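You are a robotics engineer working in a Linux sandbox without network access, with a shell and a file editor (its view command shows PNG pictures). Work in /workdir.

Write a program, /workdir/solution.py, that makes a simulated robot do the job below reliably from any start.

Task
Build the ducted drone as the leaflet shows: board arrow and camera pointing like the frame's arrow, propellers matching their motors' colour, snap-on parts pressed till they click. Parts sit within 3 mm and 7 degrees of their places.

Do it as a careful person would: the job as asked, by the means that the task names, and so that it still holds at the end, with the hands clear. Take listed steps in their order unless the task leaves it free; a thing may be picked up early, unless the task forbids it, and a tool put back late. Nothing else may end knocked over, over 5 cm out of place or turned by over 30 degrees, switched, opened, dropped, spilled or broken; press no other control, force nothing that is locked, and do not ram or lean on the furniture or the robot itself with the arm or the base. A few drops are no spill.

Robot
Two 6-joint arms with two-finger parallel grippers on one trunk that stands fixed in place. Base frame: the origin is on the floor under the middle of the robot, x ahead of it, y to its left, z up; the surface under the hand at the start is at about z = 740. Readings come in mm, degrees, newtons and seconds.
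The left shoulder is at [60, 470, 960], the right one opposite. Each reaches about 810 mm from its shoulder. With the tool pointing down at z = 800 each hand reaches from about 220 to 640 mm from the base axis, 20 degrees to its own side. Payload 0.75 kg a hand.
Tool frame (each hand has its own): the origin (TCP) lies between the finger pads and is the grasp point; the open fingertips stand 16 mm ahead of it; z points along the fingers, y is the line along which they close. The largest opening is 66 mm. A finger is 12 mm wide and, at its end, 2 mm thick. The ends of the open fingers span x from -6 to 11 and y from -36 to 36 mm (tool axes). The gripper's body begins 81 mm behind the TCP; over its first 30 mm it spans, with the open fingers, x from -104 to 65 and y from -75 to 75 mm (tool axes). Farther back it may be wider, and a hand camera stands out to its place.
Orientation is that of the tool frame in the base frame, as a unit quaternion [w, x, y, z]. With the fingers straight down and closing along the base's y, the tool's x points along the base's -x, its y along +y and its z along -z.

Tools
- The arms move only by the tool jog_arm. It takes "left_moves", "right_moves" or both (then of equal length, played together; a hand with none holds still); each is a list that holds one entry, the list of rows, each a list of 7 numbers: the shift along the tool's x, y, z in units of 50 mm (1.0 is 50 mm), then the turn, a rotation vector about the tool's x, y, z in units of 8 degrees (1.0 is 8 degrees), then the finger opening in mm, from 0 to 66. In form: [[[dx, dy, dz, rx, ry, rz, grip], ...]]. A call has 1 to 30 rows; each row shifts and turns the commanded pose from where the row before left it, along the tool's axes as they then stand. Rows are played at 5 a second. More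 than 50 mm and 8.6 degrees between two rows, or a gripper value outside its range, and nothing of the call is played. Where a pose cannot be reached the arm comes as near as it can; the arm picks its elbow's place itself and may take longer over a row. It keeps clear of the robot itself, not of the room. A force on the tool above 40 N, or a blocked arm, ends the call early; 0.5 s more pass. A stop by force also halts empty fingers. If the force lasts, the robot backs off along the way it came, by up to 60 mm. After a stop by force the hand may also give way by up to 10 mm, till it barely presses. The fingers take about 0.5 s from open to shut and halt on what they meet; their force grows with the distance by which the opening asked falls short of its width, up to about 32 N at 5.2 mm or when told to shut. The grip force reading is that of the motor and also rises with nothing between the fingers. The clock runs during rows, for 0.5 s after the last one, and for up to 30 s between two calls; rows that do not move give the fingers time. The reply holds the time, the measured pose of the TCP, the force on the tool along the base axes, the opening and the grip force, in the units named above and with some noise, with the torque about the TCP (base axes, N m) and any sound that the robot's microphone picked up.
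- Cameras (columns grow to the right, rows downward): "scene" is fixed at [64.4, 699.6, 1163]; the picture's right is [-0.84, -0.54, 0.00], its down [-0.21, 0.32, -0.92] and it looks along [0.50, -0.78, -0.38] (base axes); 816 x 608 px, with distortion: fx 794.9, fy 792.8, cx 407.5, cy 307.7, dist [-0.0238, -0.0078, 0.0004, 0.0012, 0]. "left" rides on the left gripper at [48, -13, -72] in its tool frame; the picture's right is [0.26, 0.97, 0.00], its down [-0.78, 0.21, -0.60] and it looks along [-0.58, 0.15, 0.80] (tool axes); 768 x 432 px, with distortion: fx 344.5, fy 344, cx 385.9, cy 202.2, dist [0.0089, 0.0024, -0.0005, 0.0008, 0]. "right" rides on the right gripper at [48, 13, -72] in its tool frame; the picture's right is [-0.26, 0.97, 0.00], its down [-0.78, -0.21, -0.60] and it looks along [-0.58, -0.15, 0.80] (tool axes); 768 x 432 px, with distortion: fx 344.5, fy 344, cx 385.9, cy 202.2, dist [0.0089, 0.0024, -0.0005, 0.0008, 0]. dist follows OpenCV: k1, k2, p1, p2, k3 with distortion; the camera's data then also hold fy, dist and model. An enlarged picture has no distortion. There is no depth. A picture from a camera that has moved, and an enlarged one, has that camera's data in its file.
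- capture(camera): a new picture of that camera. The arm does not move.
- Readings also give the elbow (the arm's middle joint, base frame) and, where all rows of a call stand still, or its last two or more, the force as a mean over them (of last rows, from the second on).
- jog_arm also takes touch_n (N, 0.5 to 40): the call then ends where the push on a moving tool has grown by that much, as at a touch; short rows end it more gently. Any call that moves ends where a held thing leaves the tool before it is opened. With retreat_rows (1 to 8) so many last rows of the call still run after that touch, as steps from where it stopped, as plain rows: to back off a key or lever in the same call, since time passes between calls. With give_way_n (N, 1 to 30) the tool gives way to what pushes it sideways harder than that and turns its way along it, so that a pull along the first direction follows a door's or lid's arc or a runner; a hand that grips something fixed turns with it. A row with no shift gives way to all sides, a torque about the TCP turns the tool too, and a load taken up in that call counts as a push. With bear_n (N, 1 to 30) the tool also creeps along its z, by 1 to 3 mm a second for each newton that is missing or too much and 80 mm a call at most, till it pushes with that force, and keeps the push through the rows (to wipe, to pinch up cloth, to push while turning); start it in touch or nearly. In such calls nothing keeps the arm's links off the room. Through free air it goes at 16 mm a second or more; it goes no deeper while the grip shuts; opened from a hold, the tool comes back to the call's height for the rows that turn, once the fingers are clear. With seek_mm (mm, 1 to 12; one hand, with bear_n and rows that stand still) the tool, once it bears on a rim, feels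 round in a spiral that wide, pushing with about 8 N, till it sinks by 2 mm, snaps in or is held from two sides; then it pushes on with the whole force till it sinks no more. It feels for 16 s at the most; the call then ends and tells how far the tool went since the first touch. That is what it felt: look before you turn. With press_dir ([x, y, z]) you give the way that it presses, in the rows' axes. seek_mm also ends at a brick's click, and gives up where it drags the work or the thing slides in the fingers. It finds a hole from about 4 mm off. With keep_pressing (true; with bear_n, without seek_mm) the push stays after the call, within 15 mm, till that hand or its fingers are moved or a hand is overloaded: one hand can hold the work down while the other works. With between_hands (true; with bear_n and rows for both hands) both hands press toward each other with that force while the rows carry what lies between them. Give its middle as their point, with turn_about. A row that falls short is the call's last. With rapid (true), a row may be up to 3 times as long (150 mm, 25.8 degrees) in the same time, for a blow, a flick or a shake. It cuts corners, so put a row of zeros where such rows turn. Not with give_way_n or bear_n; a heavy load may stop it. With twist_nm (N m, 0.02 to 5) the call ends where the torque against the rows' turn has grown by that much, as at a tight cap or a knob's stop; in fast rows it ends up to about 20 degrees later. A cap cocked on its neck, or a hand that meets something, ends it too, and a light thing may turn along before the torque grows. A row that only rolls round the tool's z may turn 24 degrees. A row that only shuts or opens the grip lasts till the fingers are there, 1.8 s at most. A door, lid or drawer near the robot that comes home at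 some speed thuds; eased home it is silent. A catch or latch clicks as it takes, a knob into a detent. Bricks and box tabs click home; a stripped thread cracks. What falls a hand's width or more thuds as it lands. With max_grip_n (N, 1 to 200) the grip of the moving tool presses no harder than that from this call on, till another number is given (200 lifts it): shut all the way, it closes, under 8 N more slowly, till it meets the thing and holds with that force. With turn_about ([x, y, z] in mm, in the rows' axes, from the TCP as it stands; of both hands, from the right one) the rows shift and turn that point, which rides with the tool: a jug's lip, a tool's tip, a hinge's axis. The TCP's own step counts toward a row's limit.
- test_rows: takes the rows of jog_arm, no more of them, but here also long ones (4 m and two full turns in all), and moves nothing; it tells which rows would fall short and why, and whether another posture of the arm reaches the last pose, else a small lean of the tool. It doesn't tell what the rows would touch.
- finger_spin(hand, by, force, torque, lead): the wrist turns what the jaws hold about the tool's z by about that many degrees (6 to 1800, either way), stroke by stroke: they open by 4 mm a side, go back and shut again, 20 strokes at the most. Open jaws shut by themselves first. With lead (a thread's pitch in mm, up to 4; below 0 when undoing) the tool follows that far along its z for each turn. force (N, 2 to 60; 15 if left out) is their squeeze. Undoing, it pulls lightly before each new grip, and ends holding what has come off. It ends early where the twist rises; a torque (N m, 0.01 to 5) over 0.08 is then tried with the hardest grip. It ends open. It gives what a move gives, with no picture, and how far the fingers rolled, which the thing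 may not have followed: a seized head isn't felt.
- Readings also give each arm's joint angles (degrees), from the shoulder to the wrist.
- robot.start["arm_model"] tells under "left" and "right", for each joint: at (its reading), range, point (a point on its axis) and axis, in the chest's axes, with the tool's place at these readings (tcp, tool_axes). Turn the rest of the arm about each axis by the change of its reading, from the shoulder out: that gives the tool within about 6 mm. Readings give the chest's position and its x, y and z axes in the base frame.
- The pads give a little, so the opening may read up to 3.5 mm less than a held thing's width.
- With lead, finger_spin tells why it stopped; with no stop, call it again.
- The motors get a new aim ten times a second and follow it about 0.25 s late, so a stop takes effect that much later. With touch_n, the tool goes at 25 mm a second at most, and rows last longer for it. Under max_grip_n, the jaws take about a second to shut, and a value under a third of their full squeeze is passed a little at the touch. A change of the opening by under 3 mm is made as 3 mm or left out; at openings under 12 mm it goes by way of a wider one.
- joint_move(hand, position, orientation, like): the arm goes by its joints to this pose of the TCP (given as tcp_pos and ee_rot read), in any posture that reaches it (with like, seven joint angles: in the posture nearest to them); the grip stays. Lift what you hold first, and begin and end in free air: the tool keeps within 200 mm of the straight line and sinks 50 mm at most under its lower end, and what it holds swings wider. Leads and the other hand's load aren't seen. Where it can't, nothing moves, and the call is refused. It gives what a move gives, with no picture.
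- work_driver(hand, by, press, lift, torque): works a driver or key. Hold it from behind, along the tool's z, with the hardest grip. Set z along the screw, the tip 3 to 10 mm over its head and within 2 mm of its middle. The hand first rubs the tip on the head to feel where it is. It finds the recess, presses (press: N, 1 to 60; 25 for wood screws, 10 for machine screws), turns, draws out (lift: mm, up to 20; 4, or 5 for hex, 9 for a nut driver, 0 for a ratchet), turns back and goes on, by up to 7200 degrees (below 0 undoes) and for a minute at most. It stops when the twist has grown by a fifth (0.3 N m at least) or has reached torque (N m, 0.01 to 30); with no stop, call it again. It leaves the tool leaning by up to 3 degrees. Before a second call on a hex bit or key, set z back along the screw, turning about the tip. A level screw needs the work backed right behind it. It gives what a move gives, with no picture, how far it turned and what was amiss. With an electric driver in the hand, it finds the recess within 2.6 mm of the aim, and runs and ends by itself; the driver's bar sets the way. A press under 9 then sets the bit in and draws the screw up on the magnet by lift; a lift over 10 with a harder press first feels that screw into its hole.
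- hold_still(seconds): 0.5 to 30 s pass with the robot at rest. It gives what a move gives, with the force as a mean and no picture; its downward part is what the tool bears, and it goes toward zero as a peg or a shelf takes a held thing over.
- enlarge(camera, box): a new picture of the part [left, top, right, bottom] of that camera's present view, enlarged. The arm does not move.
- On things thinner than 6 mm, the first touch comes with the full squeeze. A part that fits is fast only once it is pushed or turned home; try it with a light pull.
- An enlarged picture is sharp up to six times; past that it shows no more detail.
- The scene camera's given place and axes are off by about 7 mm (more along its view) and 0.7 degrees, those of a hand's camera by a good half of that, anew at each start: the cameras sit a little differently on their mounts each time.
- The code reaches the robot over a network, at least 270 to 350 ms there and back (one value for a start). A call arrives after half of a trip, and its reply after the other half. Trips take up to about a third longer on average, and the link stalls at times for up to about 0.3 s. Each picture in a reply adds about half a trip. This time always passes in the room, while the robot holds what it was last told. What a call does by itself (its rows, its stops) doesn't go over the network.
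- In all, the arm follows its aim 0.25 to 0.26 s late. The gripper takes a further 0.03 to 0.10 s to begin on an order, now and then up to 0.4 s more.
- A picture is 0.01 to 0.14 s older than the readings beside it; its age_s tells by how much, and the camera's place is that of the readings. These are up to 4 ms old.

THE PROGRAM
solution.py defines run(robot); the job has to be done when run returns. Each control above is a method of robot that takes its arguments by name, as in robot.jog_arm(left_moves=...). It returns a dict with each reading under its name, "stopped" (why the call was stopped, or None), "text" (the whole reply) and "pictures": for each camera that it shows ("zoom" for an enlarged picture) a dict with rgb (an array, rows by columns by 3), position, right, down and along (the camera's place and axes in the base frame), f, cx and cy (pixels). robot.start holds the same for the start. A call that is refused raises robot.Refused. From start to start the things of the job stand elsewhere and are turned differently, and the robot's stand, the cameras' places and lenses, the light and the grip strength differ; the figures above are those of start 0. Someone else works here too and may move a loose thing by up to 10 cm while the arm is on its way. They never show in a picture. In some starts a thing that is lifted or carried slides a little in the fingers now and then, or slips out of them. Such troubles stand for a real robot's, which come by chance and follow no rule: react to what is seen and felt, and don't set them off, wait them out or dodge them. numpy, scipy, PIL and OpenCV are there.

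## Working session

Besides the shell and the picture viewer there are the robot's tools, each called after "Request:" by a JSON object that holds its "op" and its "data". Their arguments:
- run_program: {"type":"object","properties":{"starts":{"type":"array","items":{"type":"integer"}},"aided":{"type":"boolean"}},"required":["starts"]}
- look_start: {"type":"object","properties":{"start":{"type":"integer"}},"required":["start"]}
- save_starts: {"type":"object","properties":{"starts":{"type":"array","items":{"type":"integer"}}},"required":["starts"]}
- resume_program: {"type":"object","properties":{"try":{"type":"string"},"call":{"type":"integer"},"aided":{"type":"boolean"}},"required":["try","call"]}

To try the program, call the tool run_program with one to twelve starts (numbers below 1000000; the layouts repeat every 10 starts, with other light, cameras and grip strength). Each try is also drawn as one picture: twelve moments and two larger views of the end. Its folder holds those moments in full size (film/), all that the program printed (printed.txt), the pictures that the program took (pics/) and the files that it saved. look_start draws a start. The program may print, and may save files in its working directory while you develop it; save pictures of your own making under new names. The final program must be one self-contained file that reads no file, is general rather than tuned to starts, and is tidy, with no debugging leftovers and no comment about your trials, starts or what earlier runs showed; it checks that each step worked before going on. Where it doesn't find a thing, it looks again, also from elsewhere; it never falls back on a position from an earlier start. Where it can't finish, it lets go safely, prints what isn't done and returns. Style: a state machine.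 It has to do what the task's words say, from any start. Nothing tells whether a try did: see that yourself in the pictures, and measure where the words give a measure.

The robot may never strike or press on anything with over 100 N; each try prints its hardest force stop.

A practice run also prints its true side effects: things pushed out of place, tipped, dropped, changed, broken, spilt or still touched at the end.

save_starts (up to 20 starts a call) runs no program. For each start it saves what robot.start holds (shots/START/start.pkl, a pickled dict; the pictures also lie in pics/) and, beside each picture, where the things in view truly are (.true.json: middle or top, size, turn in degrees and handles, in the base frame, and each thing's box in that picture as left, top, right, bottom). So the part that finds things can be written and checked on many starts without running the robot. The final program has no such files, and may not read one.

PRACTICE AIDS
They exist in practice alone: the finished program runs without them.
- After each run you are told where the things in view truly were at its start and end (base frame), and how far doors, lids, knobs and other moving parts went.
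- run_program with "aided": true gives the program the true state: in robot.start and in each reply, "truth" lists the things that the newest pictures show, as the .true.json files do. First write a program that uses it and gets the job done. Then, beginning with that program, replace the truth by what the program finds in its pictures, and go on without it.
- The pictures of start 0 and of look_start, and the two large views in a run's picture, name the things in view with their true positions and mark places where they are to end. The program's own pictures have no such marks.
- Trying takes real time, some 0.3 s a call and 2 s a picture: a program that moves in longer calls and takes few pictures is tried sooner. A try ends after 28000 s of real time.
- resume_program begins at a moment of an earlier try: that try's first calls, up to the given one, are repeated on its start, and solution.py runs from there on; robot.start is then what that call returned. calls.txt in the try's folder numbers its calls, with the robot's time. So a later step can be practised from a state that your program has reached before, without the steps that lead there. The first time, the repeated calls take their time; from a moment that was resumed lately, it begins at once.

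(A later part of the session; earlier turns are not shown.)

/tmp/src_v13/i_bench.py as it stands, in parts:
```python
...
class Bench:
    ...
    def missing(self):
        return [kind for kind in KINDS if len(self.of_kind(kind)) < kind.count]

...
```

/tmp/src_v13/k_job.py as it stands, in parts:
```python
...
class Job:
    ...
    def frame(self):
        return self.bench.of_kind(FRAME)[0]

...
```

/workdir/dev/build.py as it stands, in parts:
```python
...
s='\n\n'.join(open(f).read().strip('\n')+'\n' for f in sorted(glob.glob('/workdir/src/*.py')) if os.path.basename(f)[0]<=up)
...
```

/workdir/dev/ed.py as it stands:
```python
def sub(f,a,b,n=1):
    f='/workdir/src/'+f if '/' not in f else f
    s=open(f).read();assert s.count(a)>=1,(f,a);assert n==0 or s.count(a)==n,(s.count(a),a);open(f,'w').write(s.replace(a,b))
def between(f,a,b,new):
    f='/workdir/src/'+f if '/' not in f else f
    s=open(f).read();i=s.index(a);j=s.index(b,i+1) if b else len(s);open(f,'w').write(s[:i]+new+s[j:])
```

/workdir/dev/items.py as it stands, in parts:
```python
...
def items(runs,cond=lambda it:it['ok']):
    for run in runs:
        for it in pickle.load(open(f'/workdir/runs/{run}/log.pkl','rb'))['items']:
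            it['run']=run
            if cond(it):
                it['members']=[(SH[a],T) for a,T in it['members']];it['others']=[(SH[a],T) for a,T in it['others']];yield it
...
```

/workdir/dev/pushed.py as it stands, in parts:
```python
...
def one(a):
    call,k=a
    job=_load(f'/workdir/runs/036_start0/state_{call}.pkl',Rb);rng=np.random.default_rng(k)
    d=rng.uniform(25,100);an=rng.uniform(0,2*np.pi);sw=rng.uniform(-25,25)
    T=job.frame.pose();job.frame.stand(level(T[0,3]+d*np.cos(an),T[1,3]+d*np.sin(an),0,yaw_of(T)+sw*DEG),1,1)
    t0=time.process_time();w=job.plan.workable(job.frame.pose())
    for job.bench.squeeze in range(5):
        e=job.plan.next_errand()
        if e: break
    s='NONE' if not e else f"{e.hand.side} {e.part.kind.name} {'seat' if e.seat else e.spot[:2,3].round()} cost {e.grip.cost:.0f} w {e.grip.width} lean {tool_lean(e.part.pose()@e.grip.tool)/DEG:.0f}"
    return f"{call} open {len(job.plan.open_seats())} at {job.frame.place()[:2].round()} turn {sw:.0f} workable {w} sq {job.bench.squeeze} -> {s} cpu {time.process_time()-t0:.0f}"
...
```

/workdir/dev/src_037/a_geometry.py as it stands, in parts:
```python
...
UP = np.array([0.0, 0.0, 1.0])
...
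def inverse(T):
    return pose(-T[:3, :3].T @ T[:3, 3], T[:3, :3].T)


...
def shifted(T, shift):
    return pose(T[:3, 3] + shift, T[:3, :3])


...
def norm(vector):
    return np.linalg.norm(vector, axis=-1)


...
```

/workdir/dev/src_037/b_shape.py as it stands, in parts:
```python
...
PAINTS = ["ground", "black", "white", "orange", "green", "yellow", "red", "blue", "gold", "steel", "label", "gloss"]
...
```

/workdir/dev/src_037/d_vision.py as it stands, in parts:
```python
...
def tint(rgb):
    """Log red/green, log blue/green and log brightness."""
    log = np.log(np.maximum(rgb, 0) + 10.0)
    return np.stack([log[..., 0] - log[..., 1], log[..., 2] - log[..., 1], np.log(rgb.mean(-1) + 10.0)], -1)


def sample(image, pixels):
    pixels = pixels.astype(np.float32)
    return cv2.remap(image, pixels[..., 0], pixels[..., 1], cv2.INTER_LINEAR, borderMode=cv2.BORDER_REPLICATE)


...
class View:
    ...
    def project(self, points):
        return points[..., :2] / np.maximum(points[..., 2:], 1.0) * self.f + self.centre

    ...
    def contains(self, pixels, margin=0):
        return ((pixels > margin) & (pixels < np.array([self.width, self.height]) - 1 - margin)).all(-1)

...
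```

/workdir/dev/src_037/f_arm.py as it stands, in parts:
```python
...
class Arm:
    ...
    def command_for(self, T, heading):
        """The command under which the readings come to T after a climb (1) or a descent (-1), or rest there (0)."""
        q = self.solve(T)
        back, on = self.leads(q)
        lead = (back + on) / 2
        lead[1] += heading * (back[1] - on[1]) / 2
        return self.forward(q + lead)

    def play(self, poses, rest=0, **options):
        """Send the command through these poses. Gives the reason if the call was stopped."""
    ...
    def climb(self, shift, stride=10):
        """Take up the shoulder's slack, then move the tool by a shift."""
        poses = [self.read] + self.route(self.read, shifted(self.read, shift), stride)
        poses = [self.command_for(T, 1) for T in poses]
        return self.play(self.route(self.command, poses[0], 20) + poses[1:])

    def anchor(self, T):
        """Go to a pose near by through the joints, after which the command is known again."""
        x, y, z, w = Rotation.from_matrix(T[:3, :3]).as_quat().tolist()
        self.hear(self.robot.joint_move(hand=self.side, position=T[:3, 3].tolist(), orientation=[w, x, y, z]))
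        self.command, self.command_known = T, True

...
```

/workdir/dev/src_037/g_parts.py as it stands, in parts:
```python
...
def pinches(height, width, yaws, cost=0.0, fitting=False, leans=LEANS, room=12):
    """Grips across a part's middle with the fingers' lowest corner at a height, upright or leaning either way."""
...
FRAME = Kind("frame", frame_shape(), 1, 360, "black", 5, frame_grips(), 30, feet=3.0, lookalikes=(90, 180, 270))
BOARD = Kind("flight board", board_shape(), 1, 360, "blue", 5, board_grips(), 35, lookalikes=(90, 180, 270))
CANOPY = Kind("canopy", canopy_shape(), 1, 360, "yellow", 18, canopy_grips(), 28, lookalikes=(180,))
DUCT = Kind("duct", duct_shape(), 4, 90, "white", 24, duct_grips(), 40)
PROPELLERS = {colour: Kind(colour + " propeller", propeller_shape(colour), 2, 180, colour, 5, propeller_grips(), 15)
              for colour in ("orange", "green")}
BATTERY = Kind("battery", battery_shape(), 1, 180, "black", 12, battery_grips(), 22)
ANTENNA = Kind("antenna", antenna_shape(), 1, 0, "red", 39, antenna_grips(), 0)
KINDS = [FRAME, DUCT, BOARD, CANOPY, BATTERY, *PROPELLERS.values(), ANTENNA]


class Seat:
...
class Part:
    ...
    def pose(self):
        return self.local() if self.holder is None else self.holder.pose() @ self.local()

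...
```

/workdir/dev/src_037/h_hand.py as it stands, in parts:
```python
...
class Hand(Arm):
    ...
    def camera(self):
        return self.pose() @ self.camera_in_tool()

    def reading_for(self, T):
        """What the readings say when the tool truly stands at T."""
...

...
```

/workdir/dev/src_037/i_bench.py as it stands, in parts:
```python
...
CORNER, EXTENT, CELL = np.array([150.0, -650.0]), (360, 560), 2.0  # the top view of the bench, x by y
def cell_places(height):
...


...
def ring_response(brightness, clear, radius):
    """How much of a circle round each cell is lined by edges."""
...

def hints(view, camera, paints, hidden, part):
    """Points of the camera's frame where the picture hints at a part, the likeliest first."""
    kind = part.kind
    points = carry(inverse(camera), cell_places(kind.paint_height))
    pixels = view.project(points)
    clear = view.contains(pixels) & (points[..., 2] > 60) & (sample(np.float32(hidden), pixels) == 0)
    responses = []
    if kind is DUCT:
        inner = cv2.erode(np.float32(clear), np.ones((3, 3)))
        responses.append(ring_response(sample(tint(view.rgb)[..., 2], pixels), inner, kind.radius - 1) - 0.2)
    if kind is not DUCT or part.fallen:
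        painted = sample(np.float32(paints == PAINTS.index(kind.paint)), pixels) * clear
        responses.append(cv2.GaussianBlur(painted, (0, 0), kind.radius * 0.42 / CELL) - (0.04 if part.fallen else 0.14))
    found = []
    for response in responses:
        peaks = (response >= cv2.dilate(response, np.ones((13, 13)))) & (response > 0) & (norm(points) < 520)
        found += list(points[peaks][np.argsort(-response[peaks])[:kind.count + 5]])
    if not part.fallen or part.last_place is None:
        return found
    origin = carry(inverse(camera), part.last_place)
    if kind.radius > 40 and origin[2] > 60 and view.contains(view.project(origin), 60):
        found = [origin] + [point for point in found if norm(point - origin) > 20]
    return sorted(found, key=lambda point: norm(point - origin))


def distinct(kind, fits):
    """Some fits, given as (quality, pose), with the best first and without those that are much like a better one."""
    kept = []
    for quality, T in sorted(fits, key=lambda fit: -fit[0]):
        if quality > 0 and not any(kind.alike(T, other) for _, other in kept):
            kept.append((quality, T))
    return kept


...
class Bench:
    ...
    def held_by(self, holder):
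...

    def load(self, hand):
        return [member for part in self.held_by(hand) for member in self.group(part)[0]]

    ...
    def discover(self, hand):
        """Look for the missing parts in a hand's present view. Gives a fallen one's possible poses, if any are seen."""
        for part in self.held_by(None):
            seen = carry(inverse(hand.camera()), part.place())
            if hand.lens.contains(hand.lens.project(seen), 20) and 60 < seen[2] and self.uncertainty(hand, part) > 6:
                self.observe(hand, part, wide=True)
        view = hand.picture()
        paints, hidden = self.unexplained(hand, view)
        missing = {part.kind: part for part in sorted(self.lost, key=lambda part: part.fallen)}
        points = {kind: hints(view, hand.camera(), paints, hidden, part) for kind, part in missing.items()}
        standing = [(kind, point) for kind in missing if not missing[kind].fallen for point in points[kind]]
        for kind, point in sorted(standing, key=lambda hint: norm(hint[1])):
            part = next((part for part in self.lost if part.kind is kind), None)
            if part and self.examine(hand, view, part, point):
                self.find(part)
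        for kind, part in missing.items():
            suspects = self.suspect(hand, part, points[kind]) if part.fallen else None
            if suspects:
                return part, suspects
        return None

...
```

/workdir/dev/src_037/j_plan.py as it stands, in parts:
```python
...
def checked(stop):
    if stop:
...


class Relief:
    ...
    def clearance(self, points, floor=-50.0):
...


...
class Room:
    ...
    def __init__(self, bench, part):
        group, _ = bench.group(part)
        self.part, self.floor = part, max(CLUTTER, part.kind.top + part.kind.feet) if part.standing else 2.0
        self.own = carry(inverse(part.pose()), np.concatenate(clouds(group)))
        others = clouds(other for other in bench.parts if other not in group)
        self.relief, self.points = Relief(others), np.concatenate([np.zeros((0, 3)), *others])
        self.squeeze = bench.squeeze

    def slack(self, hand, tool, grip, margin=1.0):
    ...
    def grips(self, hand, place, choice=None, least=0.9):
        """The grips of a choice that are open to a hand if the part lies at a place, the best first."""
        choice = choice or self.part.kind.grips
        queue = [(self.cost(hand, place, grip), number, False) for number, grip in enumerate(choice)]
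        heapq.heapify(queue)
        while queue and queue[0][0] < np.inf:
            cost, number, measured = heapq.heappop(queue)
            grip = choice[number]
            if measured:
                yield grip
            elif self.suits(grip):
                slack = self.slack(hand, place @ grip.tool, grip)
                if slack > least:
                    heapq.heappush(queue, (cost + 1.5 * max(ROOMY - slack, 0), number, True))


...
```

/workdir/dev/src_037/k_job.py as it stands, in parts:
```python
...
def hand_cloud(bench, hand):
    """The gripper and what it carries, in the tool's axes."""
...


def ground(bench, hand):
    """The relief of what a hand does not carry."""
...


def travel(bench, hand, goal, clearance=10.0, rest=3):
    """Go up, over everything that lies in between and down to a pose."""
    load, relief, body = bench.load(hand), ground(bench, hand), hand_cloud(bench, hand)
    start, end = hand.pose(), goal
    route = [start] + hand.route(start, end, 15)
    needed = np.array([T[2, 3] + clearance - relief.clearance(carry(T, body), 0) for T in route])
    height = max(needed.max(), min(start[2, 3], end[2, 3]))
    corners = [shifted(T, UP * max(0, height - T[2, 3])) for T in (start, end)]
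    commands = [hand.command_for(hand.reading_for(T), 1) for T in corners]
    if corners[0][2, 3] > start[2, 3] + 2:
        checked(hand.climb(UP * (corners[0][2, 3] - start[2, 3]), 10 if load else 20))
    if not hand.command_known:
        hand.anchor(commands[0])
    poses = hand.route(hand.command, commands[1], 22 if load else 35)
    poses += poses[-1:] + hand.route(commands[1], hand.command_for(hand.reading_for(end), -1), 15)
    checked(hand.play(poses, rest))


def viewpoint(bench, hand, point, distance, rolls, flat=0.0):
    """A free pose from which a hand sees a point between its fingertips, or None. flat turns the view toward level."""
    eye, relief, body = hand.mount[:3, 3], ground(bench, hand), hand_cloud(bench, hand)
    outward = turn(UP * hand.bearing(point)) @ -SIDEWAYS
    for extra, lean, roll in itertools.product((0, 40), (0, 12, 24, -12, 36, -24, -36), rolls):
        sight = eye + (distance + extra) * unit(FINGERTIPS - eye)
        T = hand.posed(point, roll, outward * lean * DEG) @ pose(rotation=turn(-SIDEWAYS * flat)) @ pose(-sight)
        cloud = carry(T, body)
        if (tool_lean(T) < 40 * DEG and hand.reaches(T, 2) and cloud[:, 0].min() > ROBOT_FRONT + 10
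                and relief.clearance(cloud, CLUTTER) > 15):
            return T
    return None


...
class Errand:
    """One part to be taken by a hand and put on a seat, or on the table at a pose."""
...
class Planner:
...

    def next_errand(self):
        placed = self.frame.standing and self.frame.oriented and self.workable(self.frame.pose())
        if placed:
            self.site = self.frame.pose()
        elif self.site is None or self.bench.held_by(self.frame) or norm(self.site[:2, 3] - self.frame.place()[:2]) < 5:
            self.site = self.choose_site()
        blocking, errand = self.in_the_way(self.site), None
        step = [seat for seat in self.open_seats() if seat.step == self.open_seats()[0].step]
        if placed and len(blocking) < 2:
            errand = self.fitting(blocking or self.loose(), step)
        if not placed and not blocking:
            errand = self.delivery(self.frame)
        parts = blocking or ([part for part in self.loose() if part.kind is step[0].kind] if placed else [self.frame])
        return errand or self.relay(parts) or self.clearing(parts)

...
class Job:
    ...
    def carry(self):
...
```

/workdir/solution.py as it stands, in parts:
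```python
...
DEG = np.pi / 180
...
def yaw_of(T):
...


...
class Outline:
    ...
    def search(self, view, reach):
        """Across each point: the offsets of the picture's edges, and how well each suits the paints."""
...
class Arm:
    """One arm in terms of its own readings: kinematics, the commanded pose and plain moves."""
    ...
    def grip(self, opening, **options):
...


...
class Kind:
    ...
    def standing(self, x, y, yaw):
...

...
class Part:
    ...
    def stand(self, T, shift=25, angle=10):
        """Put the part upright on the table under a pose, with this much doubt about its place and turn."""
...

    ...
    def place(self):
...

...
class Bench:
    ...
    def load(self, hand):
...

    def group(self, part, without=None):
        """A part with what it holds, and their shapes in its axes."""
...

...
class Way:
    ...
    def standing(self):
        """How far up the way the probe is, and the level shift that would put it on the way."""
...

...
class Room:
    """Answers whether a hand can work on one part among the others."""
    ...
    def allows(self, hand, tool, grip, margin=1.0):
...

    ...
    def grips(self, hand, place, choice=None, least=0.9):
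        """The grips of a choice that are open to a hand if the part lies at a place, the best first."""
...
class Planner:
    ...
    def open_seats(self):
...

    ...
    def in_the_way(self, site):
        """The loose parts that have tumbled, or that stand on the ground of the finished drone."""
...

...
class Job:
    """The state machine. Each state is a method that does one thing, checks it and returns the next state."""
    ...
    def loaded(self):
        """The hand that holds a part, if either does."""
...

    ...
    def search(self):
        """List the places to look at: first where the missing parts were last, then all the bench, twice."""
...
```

```bash
cd /workdir && cp -n runs/037_start200/solution.py dev/solution_037.py && cmp solution.py dev/solution_037.py && echo same && { [ -d dev/src_037 ] || cp -r src dev/src_037; } && cat > /tmp/cl.py <<'E'
import pickle,glob,re,numpy as np
np.set_printoptions(precision=1,suppress=True,linewidth=200)
for r in sorted(glob.glob('/workdir/runs/036_start*')+glob.glob('/workdir/runs/035_start*'))[:8]:
    try: M={m[0]:m for m in pickle.load(open(r+'/log.pkl','rb'))['moves']}
    except Exception as e: print(r,e);continue
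    L=open(r+'/log.txt').read().split('\n');kind=None
    for l in L:
        if l.startswith('APPROACH'): kind=l.split('cpu=')[1].split(' at ')[0].split(' ',1)[1]
        if l.startswith('CARRY') and kind=='right antenna':
            c=int(re.search(r' c(\d+)',l).group(1))
            print(r[-12:],[ (np.array(M[k][3]['right_tcp_pos']).round().tolist(),len(M[k][2]['right_moves'][0])) for k in range(c,c+4) if k in M])
E
python3 /tmp/cl.py; python3 - <<'E'
import json,glob
for n in (1556,1562,1588):
    print(n,json.load(open(f'/workdir/runs/037_start206/pics/{n}_zoom.json'))['position'])
E
```

```text
same
s/035_start0 [([319.0, 4.0, 787.0], 4), ([320.0, 6.0, 832.0], 7), ([472.0, -132.0, 834.0], 16), ([466.0, -135.0, 830.0], 9)]
s/035_start0 [([464.0, -143.0, 806.0], 2), ([464.0, -142.0, 835.0], 5), ([470.0, -133.0, 833.0], 7), ([465.0, -137.0, 829.0], 9)]
s/035_start1 [([317.0, -4.0, 787.0], 4), ([320.0, -4.0, 833.0], 7), ([473.0, -135.0, 838.0], 16), ([465.0, -135.0, 830.0], 9)]
s/035_start1 [([467.0, -142.0, 794.0], 4), ([468.0, -143.0, 825.0], 5)]
s/035_start2 [([320.0, 13.0, 787.0], 4), ([319.0, 12.0, 826.0], 7), ([459.0, -126.0, 831.0], 16), ([461.0, -125.0, 834.0], 9)]
s/035_start4 [([322.0, 2.0, 785.0], 4), ([322.0, 2.0, 830.0], 7), ([456.0, -138.0, 833.0], 15), ([451.0, -135.0, 832.0], 9)]
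s/036_start0 [([322.0, 0.0, 788.0], 4), ([321.0, -2.0, 826.0], 7), ([463.0, -132.0, 829.0], 15), ([466.0, -129.0, 839.0], 9)]
s/036_start1 [([318.0, -4.0, 788.0], 4), ([316.0, -6.0, 838.0], 8), ([451.0, -140.0, 839.0], 15), ([454.0, -136.0, 838.0], 9)]
s/036_start1 [([449.0, -147.0, 794.0], 4), ([446.0, -149.0, 832.0], 5)]
1556 [282.5, -20.3, 890.5]
1562 [300.8, -39.6, 884.7]
1588 [413.2, -149.0, 901.8]
```

```bash
cd /workdir && cat > /tmp/e.py <<'E'
exec(open('/workdir/dev/ed.py').read())
between('k_job.py','def travel(','def viewpoint(','''def travel(bench, hand, goal, clearance=16.0, rest=3):
    """Go up, over everything that lies in between and down to a pose."""
    load, relief, body = bench.load(hand), ground(bench, hand), hand_cloud(bench, hand)
    start, sag = hand.pose(), 0.0
    route = [start] + hand.route(start, goal, 15)
    needed = max(T[2, 3] + clearance - relief.clearance(carry(T, body), 0) for T in route)
    height = max(needed, min(start[2, 3], goal[2, 3]))
    if height > start[2, 3] + 2:
        checked(hand.climb(UP * (height - start[2, 3]), 10 if load else 20))
        sag = np.clip(needed - hand.pose()[2, 3], 0, 20)  # friction leaves the tool below its aim
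    corners = [shifted(T, UP * max(0, height + sag - T[2, 3])) for T in (start, goal)]
    commands = [hand.command_for(hand.reading_for(T), 1) for T in corners]
    if not hand.command_known:
        hand.anchor(commands[0])
    raised = shifted(hand.command, sag * UP)
    poses = [raised] * (2 if sag else 0) + hand.route(raised, commands[1], 22 if load else 35)
    poses += poses[-1:] + hand.route(commands[1], hand.command_for(hand.reading_for(goal), -1), 15)
    checked(hand.play(poses, rest))


''')
sub('k_job.py','''    def next_errand(self):
''','''    def next_errand(self):
        if self.frame.standing and not self.frame.oriented and self.bench.held_by(self.frame):
            return Errand(self.right, self.frame, None)  # no grip is chosen before its front is known again
''')
sub('g_parts.py','''KINDS = [FRAME, DUCT, BOARD, CANOPY, BATTERY, *PROPELLERS.values(), ANTENNA]
''','''KINDS = [FRAME, DUCT, BOARD, CANOPY, BATTERY, *PROPELLERS.values(), ANTENNA]
BY_CANOPY = pinches(15, 43, (0, 180), cost=2, room=14)  # further grips of a frame once its canopy is on
''')
sub('j_plan.py','''        self.squeeze = bench.squeeze
''','''        self.choice, self.squeeze = part.kind.grips + BY_CANOPY * bench.roofed(part), bench.squeeze
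''')
sub('j_plan.py','choice = choice or self.part.kind.grips','choice = choice or self.choice')
sub('i_bench.py','''    def load(self, hand):
''','''    def roofed(self, part):
        """Whether a part is the frame with its canopy on."""
        return any(rider.kind is CANOPY for rider in self.held_by(part))

    def load(self, hand):
''')
between('i_bench.py','def hints(','def distinct(','''def hints(view, camera, paints, hidden, part, roofed):
    """Points of the camera's frame where the picture hints at a part, the likeliest first.

    A roofed frame shows little of its own paint, so the canopy is looked for in its stead.
    """
    kind = CANOPY if roofed else part.kind
    points, shown = (carry(inverse(camera), cell_places(each.paint_height)) for each in (part.kind, kind))
    pixels = view.project(shown)
    clear = view.contains(pixels) & (shown[..., 2] > 60) & (sample(np.float32(hidden), pixels) == 0)
    responses = []
    if kind is DUCT:
        inner = cv2.erode(np.float32(clear), np.ones((3, 3)))
        responses.append(ring_response(sample(tint(view.rgb)[..., 2], pixels), inner, kind.radius - 1) - 0.2)
    if kind is not DUCT or part.fallen:
        painted = sample(np.float32(paints == PAINTS.index(kind.paint)), pixels) * clear
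        responses.append(cv2.GaussianBlur(painted, (0, 0), kind.radius * 0.42 / CELL) - (0.04 if part.fallen else 0.14))
    found = []
    for response in responses:
        peaks = (response >= cv2.dilate(response, np.ones((13, 13)))) & (response > 0) & (norm(points) < 520)
        found += list(points[peaks][np.argsort(-response[peaks])[:kind.count + 5]])
    if not part.fallen or part.last_place is None:
        return found
    origin = carry(inverse(camera), part.last_place)
    if kind.radius > 40 and origin[2] > 60 and view.contains(view.project(origin), 60):
        found = [origin] + [point for point in found if norm(point - origin) > 20]
    return sorted(found, key=lambda point: norm(point - origin))


''')
sub('i_bench.py','''        points = {kind: hints(view, hand.camera(), paints, hidden, part) for kind, part in missing.items()}
''','''        points = {kind: hints(view, hand.camera(), paints, hidden, part, self.roofed(part))
                  for kind, part in missing.items()}
''')
E
python3 /tmp/e.py && python3 - <<'E'
exec(open('/workdir/dev/st.py').read())
print(CANOPY.radius,CANOPY.top,FRAME.radius)
E
sed -i 's/for job.bench.squeeze in range(5):/for job.bench.squeeze in range(2):/' dev/pushed.py; time python3 dev/pushed.py 747,1330,1500 8 2>&1 | tail -50
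```

```text
34.51679301441546 28.74 93.05277305973311
747 open 6 at [ 399. -102.] turn -23 workable False sq 0 -> right frame [ 410. -175.] cost 2 w 43 lean 0 cpu 1
747 open 6 at [ 469. -193.] turn -18 workable True sq 0 -> left green propeller [320.   0.] cost 0 w 12.9 lean 0 cpu 0
747 open 6 at [ 395. -131.] turn 16 workable False sq 0 -> right frame [ 410. -175.] cost 2 w 43 lean 0 cpu 1
747 open 6 at [ 411. -143.] turn 15 workable False sq 0 -> right frame [ 410. -175.] cost 2 w 43 lean 0 cpu 1
747 open 6 at [ 313. -181.] turn 24 workable False sq 0 -> right frame [ 410. -175.] cost 2 w 43 lean 0 cpu 1
747 open 6 at [ 439. -254.] turn 1 workable True sq 0 -> left green propeller [320.   0.] cost 0 w 12.9 lean 0 cpu 0
747 open 6 at [ 372. -120.] turn -7 workable False sq 0 -> right frame [ 410. -175.] cost 2 w 43 lean 0 cpu 0
747 open 6 at [ 466. -217.] turn 14 workable True sq 0 -> left green propeller [320.   0.] cost 0 w 12.9 lean 0 cpu 0
1330 open 2 at [ 403. -100.] turn -23 workable False sq 0 -> right frame [ 410. -175.] cost 2 w 43 lean 0 cpu 0
1330 open 2 at [ 473. -192.] turn -18 workable True sq 0 -> right battery seat cost 0 w 18.5 lean 0 cpu 0
1330 open 2 at [ 399. -130.] turn 16 workable False sq 0 -> right frame [ 410. -175.] cost 2 w 43 lean 0 cpu 0
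1330 open 2 at [ 415. -141.] turn 15 workable True sq 0 -> right battery seat cost 0 w 18.5 lean 0 cpu 0
1330 open 2 at [ 317. -179.] turn 24 workable True sq 0 -> right battery seat cost 0 w 18.5 lean 0 cpu 0
1330 open 2 at [ 443. -252.] turn 1 workable True sq 0 -> right battery seat cost 0 w 18.5 lean 0 cpu 0
1330 open 2 at [ 376. -118.] turn -7 workable False sq 0 -> right frame [ 410. -175.] cost 2 w 43 lean 0 cpu 1
1330 open 2 at [ 470. -216.] turn 14 workable True sq 0 -> right battery seat cost 0 w 18.5 lean 0 cpu 0
1500 open 1 at [409. -96.] turn -23 workable False sq 0 -> right frame [ 410. -175.] cost 2 w 43 lean 0 cpu 1
1500 open 1 at [ 478. -188.] turn -18 workable True sq 0 -> right antenna seat cost 0 w 16 lean 0 cpu 0
1500 open 1 at [ 404. -126.] turn 16 workable False sq 0 -> right frame [ 410. -175.] cost 2 w 43 lean 0 cpu 1
1500 open 1 at [ 420. -137.] turn 15 workable False sq 0 -> right frame [ 410. -175.] cost 2 w 43 lean 0 cpu 1
1500 open 1 at [ 322. -175.] turn 24 workable True sq 0 -> right antenna seat cost 0 w 16 lean 0 cpu 0
1500 open 1 at [ 448. -248.] turn 1 workable True sq 0 -> right antenna seat cost 0 w 16 lean 0 cpu 0
1500 open 1 at [ 381. -114.] turn -7 workable False sq 0 -> right frame [ 410. -175.] cost 2 w 43 lean 0 cpu 0
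1500 open 1 at [ 475. -212.] turn 14 workable True sq 0 -> right antenna seat cost 0 w 16 lean 0 cpu 0
real	0m6.006s
user	0m10.904s
sys	0m0.263s
```

```bash
cd /workdir && python3 - <<'E'
exec(open('/workdir/dev/ed.py').read())
sub('i_bench.py','if kind.radius > 40 and origin[2] > 60','if part.kind.radius > 40 and origin[2] > 60')
E
cat > dev/x_push.py <<'E'
# ---- dev: the robot itself moves the part-built drone, then forgets that it did
CPU=800;CALLS=2700;_P=dict(todo=None,old=None)
_choose=Job.choose
def choose(s):
    if _P['todo'] is None: _P['todo']=[int(_RNG.choice([8,6])),int(_RNG.choice([4,2])),1];print('PUSHPLAN',_P['todo'])
    n=len(s.plan.open_seats())
    if _P['old'] is not None and not s.loaded():
        print('PUSHED to',s.frame.place().round(),round(yaw_of(s.frame.pose())/DEG),'believed',_P['old'][:3,3].round(),round(yaw_of(_P['old'])/DEG))
        s.frame.stand(_P['old'],.5,.5);_P['old']=None;_P['todo'].pop(0)
    elif _P['todo'] and n==_P['todo'][0] and not s.loaded() and s.frame.standing and s.frame.oriented:
        T=s.frame.pose();room=Room(s.bench,s.frame);grip=next(room.grips(s.right,T),None)
        for _ in range(200 if grip else 0):
            d=_RNG.uniform(35,100);a=_RNG.uniform(0,2*np.pi)
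            spot=FRAME.standing(T[0,3]+d*np.cos(a),T[1,3]+d*np.sin(a),yaw_of(T)+_RNG.uniform(-25,25)*DEG)
            if not s.plan.in_the_way(spot) and room.allows(s.right,spot@grip.tool,grip):
                _P['old']=T;s.errand=Errand(s.right,s.frame,grip,spot=spot);return s.approach
        print('NO PUSH');_P['todo'].pop(0)
    return _choose(s)
Job.choose=choose
_climb=Arm.climb
def climb(s,shift,stride=10):
    z=s.pose()[2,3];r=_climb(s,shift,stride)
    if _LOG['state'] in('carry','put_away'): print(f'   climb {shift[2]:.0f} short {shift[2]-s.pose()[2,3]+z:.1f}')
    return r
Arm.climb=climb
E
python3 dev/build.py dev/x_push.py dev/x_log.py && python3 -m py_compile solution.py
```

```text
2537 lines
```

Request:
{"op": "run_program", "data": {"starts": [206,0,1,3,5,7], "aided": true}}

```text
start 206: the program ran to its end; ended at 3036 s after 1884 calls; force stops 0; side effects: none; picture: runs/038_start206/film.png
truly, at the start (base frame, mm): ducted drone frame middle [524.0, -111.0, 756.0], turned -86.0 degrees; flight board middle [324.0, -291.0, 746.0], turned -79.0 degrees; propeller duct middle [439.0, 102.0, 753.0], turned -65.0 degrees; propeller duct middle [490.0, -264.0, 753.0], turned -66.0 degrees; propeller duct middle [676.0, -264.0, 753.0], turned -98.0 degrees; propeller duct middle [573.0, 108.0, 753.0], turned -103.0 degrees; push-on propeller middle [358.0, 222.0, 748.0], turned -91.0 degrees; push-on propeller middle [571.0, 213.0, 748.0], turned -90.0 degrees; push-on propeller middle [620.0, 216.0, 748.0], turned -89.0 degrees; push-on propeller middle [468.0, 240.0, 748.0], turned -101.0 degrees; camera canopy middle [607.0, -360.0, 754.0], turned -82.0 degrees; clip-in battery middle [504.0, -418.0, 749.0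], turned -13.0 degrees; video antenna middle [678.0, 191.0, 762.0], turned -68.0 degrees; thumb nut middle [450.0, 337.0, 746.0], turned -90.0 degrees; spacer middle [450.0, 387.0, 752.0], turned -90.0 degrees; thumb nut middle [508.0, 337.0, 746.0], turned -90.0 degrees
truly, at the end (base frame, mm): ducted drone frame middle [381.0, -170.0, 756.0], turned -40.0 degrees; propeller duct middle [302.0, -174.0, 760.0], turned -131.0 degrees; propeller duct middle [390.0, -249.0, 760.0], turned -40.0 degrees; propeller duct middle [372.0, -91.0, 760.0], turned -41.0 degrees; propeller duct middle [460.0, -166.0, 760.0], turned -131.0 degrees; push-on propeller middle [302.0, -174.0, 772.0], turned 139.0 degrees; push-on propeller middle [372.0, -91.0, 772.0], turned 140.0 degrees; push-on propeller middle [460.0, -166.0, 772.0], turned 140.0 degrees; push-on propeller middle [390.0, -249.0, 772.0], turned 140.0 degrees; camera canopy middle [380.0, -171.0, 762.0], turned -40.0 degrees; clip-in battery middle [381.0, -170.0, 780.0], turned -40.0 degrees; video antenna middle [413.0, -133.0, 770.0], turned -129.0 degrees; spacer middle [450.0, 387.0, 752.0], turned -90.0 degrees; thumb nut middle [450.0, 337.0, 746.0], turned -90.0 degrees; top plate middle [480.0, 475.0, 748.0], turned -95.0 degrees; spacer middle [508.0, 387.0, 752.0], turned -90.0 degrees
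Setback: the frame is not where it was
Setback: the frame is not where it was
Setback: the frame is not where it was
The drone is built.

start 0: the program ran to its end; ended at 2879 s after 1803 calls; force stops 0; side effects: none; picture: runs/038_start0/film.png
truly, at the start (base frame, mm): ducted drone frame middle [528.0, -92.0, 756.0], turned -90.0 degrees; flight board middle [426.0, -342.0, 746.0], turned -57.0 degrees; propeller duct middle [377.0, 72.0, 753.0], turned -97.0 degrees; propeller duct middle [385.0, -189.0, 753.0], turned -73.0 degrees; propeller duct middle [618.0, -285.0, 753.0], turned -90.0 degrees; propeller duct middle [545.0, 60.0, 753.0], turned -61.0 degrees; push-on propeller middle [428.0, 254.0, 748.0], turned -90.0 degrees; push-on propeller middle [579.0, 239.0, 748.0], turned -93.0 degrees; push-on propeller middle [636.0, 209.0, 748.0], turned -112.0 degrees; push-on propeller middle [521.0, 200.0, 748.0], turned -127.0 degrees; camera canopy middle [683.0, -406.0, 754.0], turned -90.0 degrees; clip-in battery middle [515.0, -414.0, 749.0], turned -4.0 degrees; video antenna middle [708.0, 199.0, 762.0], turned -86.0 degrees; thumb nut middle [450.0, 337.0, 746.0], turned -90.0 degrees; thumb nut middle [508.0, 337.0, 746.0], turned -90.0 degrees; spacer middle [450.0, 387.0, 752.0], turned -90.0 degrees
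truly, at the end (base frame, mm): ducted drone frame middle [413.0, -178.0, 756.0], turned -50.0 degrees; propeller duct middle [492.0, -188.0, 760.0], turned -50.0 degrees; propeller duct middle [409.0, -257.0, 760.0], turned -50.0 degrees; propeller duct middle [335.0, -168.0, 760.0], turned -140.0 degrees; propeller duct middle [418.0, -99.0, 760.0], turned -139.0 degrees; push-on propeller middle [335.0, -168.0, 772.0], turned 130.0 degrees; push-on propeller middle [418.0, -99.0, 772.0], turned 130.0 degrees; push-on propeller middle [492.0, -188.0, 772.0], turned 129.0 degrees; push-on propeller middle [409.0, -257.0, 772.0], turned 130.0 degrees; camera canopy middle [413.0, -178.0, 762.0], turned -50.0 degrees; clip-in battery middle [413.0, -178.0, 780.0], turned -50.0 degrees; video antenna middle [451.0, -146.0, 770.0], turned 130.0 degrees; spacer middle [450.0, 387.0, 752.0], turned -90.0 degrees; thumb nut middle [450.0, 337.0, 746.0], turned -90.0 degrees; top plate middle [480.0, 475.0, 748.0], turned -95.0 degrees; spacer middle [508.0, 387.0, 752.0], turned -90.0 degrees
Setback: the frame is not where it was
Setback: the fingers did not get down round the green propeller
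Setback: the frame is not where it was
Setback: the frame is not where it was
The drone is built.

start 1: the program ran to its end; ended at 2870 s after 1665 calls; force stops 0; side effects: duct aerial is still touched; picture: runs/038_start1/film.png
truly, at the start (base frame, mm): ducted drone frame middle [569.0, -67.0, 756.0], turned -87.0 degrees; flight board middle [467.0, -438.0, 746.0], turned -65.0 degrees; propeller duct middle [441.0, 78.0, 753.0], turned -105.0 degrees; propeller duct middle [453.0, -256.0, 753.0], turned -80.0 degrees; propeller duct middle [599.0, -266.0, 753.0], turned -89.0 degrees; propeller duct middle [566.0, 97.0, 753.0], turned -68.0 degrees; push-on propeller middle [455.0, 263.0, 748.0], turned -86.0 degrees; push-on propeller middle [580.0, 255.0, 748.0], turned -115.0 degrees; push-on propeller middle [660.0, 179.0, 748.0], turned -108.0 degrees; push-on propeller middle [421.0, 207.0, 748.0], turned -87.0 degrees; camera canopy middle [583.0, -395.0, 754.0], turned -110.0 degrees; clip-in battery middle [502.0, -362.0, 749.0], turned 16.0 degrees; video antenna middle [722.0, 244.0, 762.0], turned -120.0 degrees; thumb nut middle [450.0, 337.0, 746.0], turned -90.0 degrees; spacer middle [450.0, 387.0, 752.0], turned -90.0 degrees; thumb nut middle [508.0, 337.0, 746.0], turned -90.0 degrees
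truly, at the end (base frame, mm): ducted drone frame middle [408.0, -249.0, 756.0], turned -46.0 degrees; propeller duct middle [487.0, -253.0, 760.0], turned -136.0 degrees; propeller duct middle [409.0, -329.0, 760.0], turned -46.0 degrees; propeller duct middle [329.0, -245.0, 760.0], turned -46.0 degrees; propeller duct middle [406.0, -170.0, 760.0], turned -136.0 degrees; push-on propeller middle [329.0, -245.0, 772.0], turned 134.0 degrees; push-on propeller middle [406.0, -170.0, 772.0], turned 135.0 degrees; push-on propeller middle [487.0, -253.0, 772.0], turned 134.0 degrees; push-on propeller middle [409.0, -329.0, 772.0], turned 135.0 degrees; camera canopy middle [407.0, -250.0, 762.0], turned -46.0 degrees; clip-in battery middle [408.0, -249.0, 780.0], turned 134.0 degrees; video antenna middle [350.0, -197.0, 853.0], turned 150.0 degrees; spacer middle [450.0, 387.0, 752.0], turned -90.0 degrees; thumb nut middle [450.0, 337.0, 746.0], turned -90.0 degrees; top plate middle [480.0, 475.0, 748.0], turned -95.0 degrees; spacer middle [508.0, 387.0, 752.0], turned -90.0 degrees
Setback: the frame is not where it was
Setback: the frame is not where it was
Setback: the frame is not where it was
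    if time.process_time()>globals().get('CPU',700) or _LOG['calls']>globals().get('CALLS',2600): raise RuntimeError('Error: dev limit')
RuntimeError: Error: dev limit

start 3: the program ran to its end; ended at 2682 s after 1664 calls; force stops 0; side effects: none; picture: runs/038_start3/film.png
truly, at the start (base frame, mm): ducted drone frame middle [566.0, -56.0, 756.0], turned -108.0 degrees; flight board middle [449.0, -356.0, 746.0], turned -84.0 degrees; propeller duct middle [393.0, 67.0, 753.0], turned -92.0 degrees; propeller duct middle [394.0, -173.0, 753.0], turned -57.0 degrees; propeller duct middle [592.0, -249.0, 753.0], turned -116.0 degrees; propeller duct middle [630.0, 99.0, 753.0], turned -86.0 degrees; push-on propeller middle [452.0, 166.0, 748.0], turned -107.0 degrees; push-on propeller middle [579.0, 246.0, 748.0], turned -106.0 degrees; push-on propeller middle [644.0, 218.0, 748.0], turned -102.0 degrees; push-on propeller middle [530.0, 141.0, 748.0], turned -76.0 degrees; camera canopy middle [614.0, -356.0, 754.0], turned -102.0 degrees; clip-in battery middle [527.0, -423.0, 749.0], turned -10.0 degrees; video antenna middle [712.0, 208.0, 762.0], turned -76.0 degrees; thumb nut middle [450.0, 337.0, 746.0], turned -90.0 degrees; thumb nut middle [508.0, 337.0, 746.0], turned -90.0 degrees; spacer middle [450.0, 387.0, 752.0], turned -90.0 degrees
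truly, at the end (base frame, mm): ducted drone frame middle [406.0, -180.0, 756.0], turned -50.0 degrees; propeller duct middle [485.0, -190.0, 760.0], turned -140.0 degrees; propeller duct middle [402.0, -259.0, 760.0], turned -50.0 degrees; propeller duct middle [327.0, -171.0, 760.0], turned -140.0 degrees; propeller duct middle [410.0, -101.0, 760.0], turned -140.0 degrees; push-on propeller middle [327.0, -171.0, 772.0], turned 130.0 degrees; push-on propeller middle [402.0, -259.0, 772.0], turned 131.0 degrees; push-on propeller middle [485.0, -190.0, 772.0], turned 129.0 degrees; push-on propeller middle [410.0, -101.0, 772.0], turned 131.0 degrees; camera canopy middle [405.0, -181.0, 762.0], turned -50.0 degrees; clip-in battery middle [406.0, -180.0, 780.0], turned -50.0 degrees; video antenna middle [443.0, -149.0, 770.0], turned 160.0 degrees; spacer middle [450.0, 387.0, 752.0], turned -90.0 degrees; thumb nut middle [450.0, 337.0, 746.0], turned -90.0 degrees; spacer middle [508.0, 387.0, 752.0], turned -90.0 degrees; top plate middle [480.0, 475.0, 748.0], turned -95.0 degrees
Setback: the frame is not where it was
Setback: the frame is not where it was
Setback: the frame is not where it was
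The drone is built.

start 5: the program ran to its end; ended at 2794 s after 1707 calls; force stops 0; side effects: none; picture: runs/038_start5/film.png
truly, at the start (base frame, mm): ducted drone frame middle [561.0, -122.0, 756.0], turned -91.0 degrees; flight board middle [324.0, -356.0, 746.0], turned -79.0 degrees; propeller duct middle [398.0, 54.0, 753.0], turned -67.0 degrees; propeller duct middle [402.0, -255.0, 753.0], turned -68.0 degrees; propeller duct middle [578.0, -258.0, 753.0], turned -92.0 degrees; propeller duct middle [520.0, 81.0, 753.0], turned -76.0 degrees; push-on propeller middle [322.0, 196.0, 748.0], turned -50.0 degrees; push-on propeller middle [607.0, 242.0, 748.0], turned -98.0 degrees; push-on propeller middle [612.0, 90.0, 748.0], turned -101.0 degrees; push-on propeller middle [479.0, 225.0, 748.0], turned -109.0 degrees; camera canopy middle [610.0, -416.0, 754.0], turned -89.0 degrees; clip-in battery middle [547.0, -366.0, 749.0], turned 6.0 degrees; video antenna middle [662.0, 257.0, 762.0], turned -63.0 degrees; thumb nut middle [450.0, 337.0, 746.0], turned -90.0 degrees; thumb nut middle [508.0, 337.0, 746.0], turned -90.0 degrees; spacer middle [450.0, 387.0, 752.0], turned -90.0 degrees
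truly, at the end (base frame, mm): ducted drone frame middle [460.0, -128.0, 756.0], turned -74.0 degrees; propeller duct middle [528.0, -169.0, 760.0], turned -163.0 degrees; propeller duct middle [392.0, -87.0, 760.0], turned -74.0 degrees; propeller duct middle [424.0, -199.0, 760.0], turned -73.0 degrees; propeller duct middle [495.0, -58.0, 760.0], turned -72.0 degrees; push-on propeller middle [392.0, -87.0, 772.0], turned 106.0 degrees; push-on propeller middle [495.0, -58.0, 772.0], turned 107.0 degrees; push-on propeller middle [528.0, -169.0, 772.0], turned 106.0 degrees; push-on propeller middle [424.0, -199.0, 772.0], turned 107.0 degrees; camera canopy middle [459.0, -128.0, 762.0], turned -74.0 degrees; clip-in battery middle [460.0, -128.0, 780.0], turned -73.0 degrees; video antenna middle [507.0, -115.0, 770.0], turned -149.0 degrees; spacer middle [450.0, 387.0, 752.0], turned -90.0 degrees; thumb nut middle [450.0, 337.0, 746.0], turned -90.0 degrees; top plate middle [480.0, 475.0, 748.0], turned -95.0 degrees; spacer middle [508.0, 387.0, 752.0], turned -90.0 degrees
Setback: the arm was stopped: stopped in row 6 (left hand): the held thing left the tool; the commanded pose is now the measured one
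Setback: the frame is not where it was
Setback: the frame is not where it was
Setback: the frame is not where it was
The drone is built.

start 7: the program did not end by itself; ended at 894 s after 613 calls; force stops 0; side effects: duct ring3 is still touched; picture: runs/038_start7/film.png
truly, at the start (base frame, mm): ducted drone frame middle [587.0, -107.0, 756.0], turned -75.0 degrees; flight board middle [496.0, -429.0, 746.0], turned -104.0 degrees; propeller duct middle [500.0, 65.0, 753.0], turned -112.0 degrees; propeller duct middle [418.0, -257.0, 753.0], turned -114.0 degrees; propeller duct middle [624.0, -265.0, 753.0], turned -96.0 degrees; propeller duct middle [637.0, 60.0, 753.0], turned -92.0 degrees; push-on propeller middle [423.0, 239.0, 748.0], turned -111.0 degrees; push-on propeller middle [553.0, 258.0, 748.0], turned -78.0 degrees; push-on propeller middle [623.0, 240.0, 748.0], turned -67.0 degrees; push-on propeller middle [501.0, 195.0, 748.0], turned -111.0 degrees; camera canopy middle [645.0, -353.0, 754.0], turned -84.0 degrees; clip-in battery middle [553.0, -395.0, 749.0], turned 25.0 degrees; video antenna middle [656.0, 176.0, 762.0], turned -118.0 degrees; thumb nut middle [450.0, 337.0, 746.0], turned -90.0 degrees
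truly, at the end (base frame, mm): ducted drone frame middle [367.0, -207.0, 756.0], turned -74.0 degrees; propeller duct middle [299.0, -166.0, 760.0], turned -164.0 degrees; propeller duct middle [331.0, -277.0, 760.0], turned -164.0 degrees; propeller duct middle [371.0, -136.0, 875.0], turned -120.0 degrees; propeller duct middle [637.0, 60.0, 753.0], turned -92.0 degrees; push-on propeller middle [423.0, 239.0, 748.0], turned -111.0 degrees; push-on propeller middle [553.0, 258.0, 748.0], turned -78.0 degrees; push-on propeller middle [623.0, 240.0, 748.0], turned -67.0 degrees; push-on propeller middle [501.0, 195.0, 748.0], turned -111.0 degrees; camera canopy middle [366.0, -207.0, 762.0], turned -74.0 degrees; clip-in battery middle [553.0, -395.0, 749.0], turned 25.0 degrees; video antenna middle [656.0, 176.0, 762.0], turned -118.0 degrees; spacer middle [450.0, 387.0, 752.0], turned -90.0 degrees; thumb nut middle [450.0, 337.0, 746.0], turned -90.0 degrees; top plate middle [480.0, 475.0, 748.0], turned -95.0 degrees; spacer middle [508.0, 387.0, 752.0], turned -90.0 degrees
```

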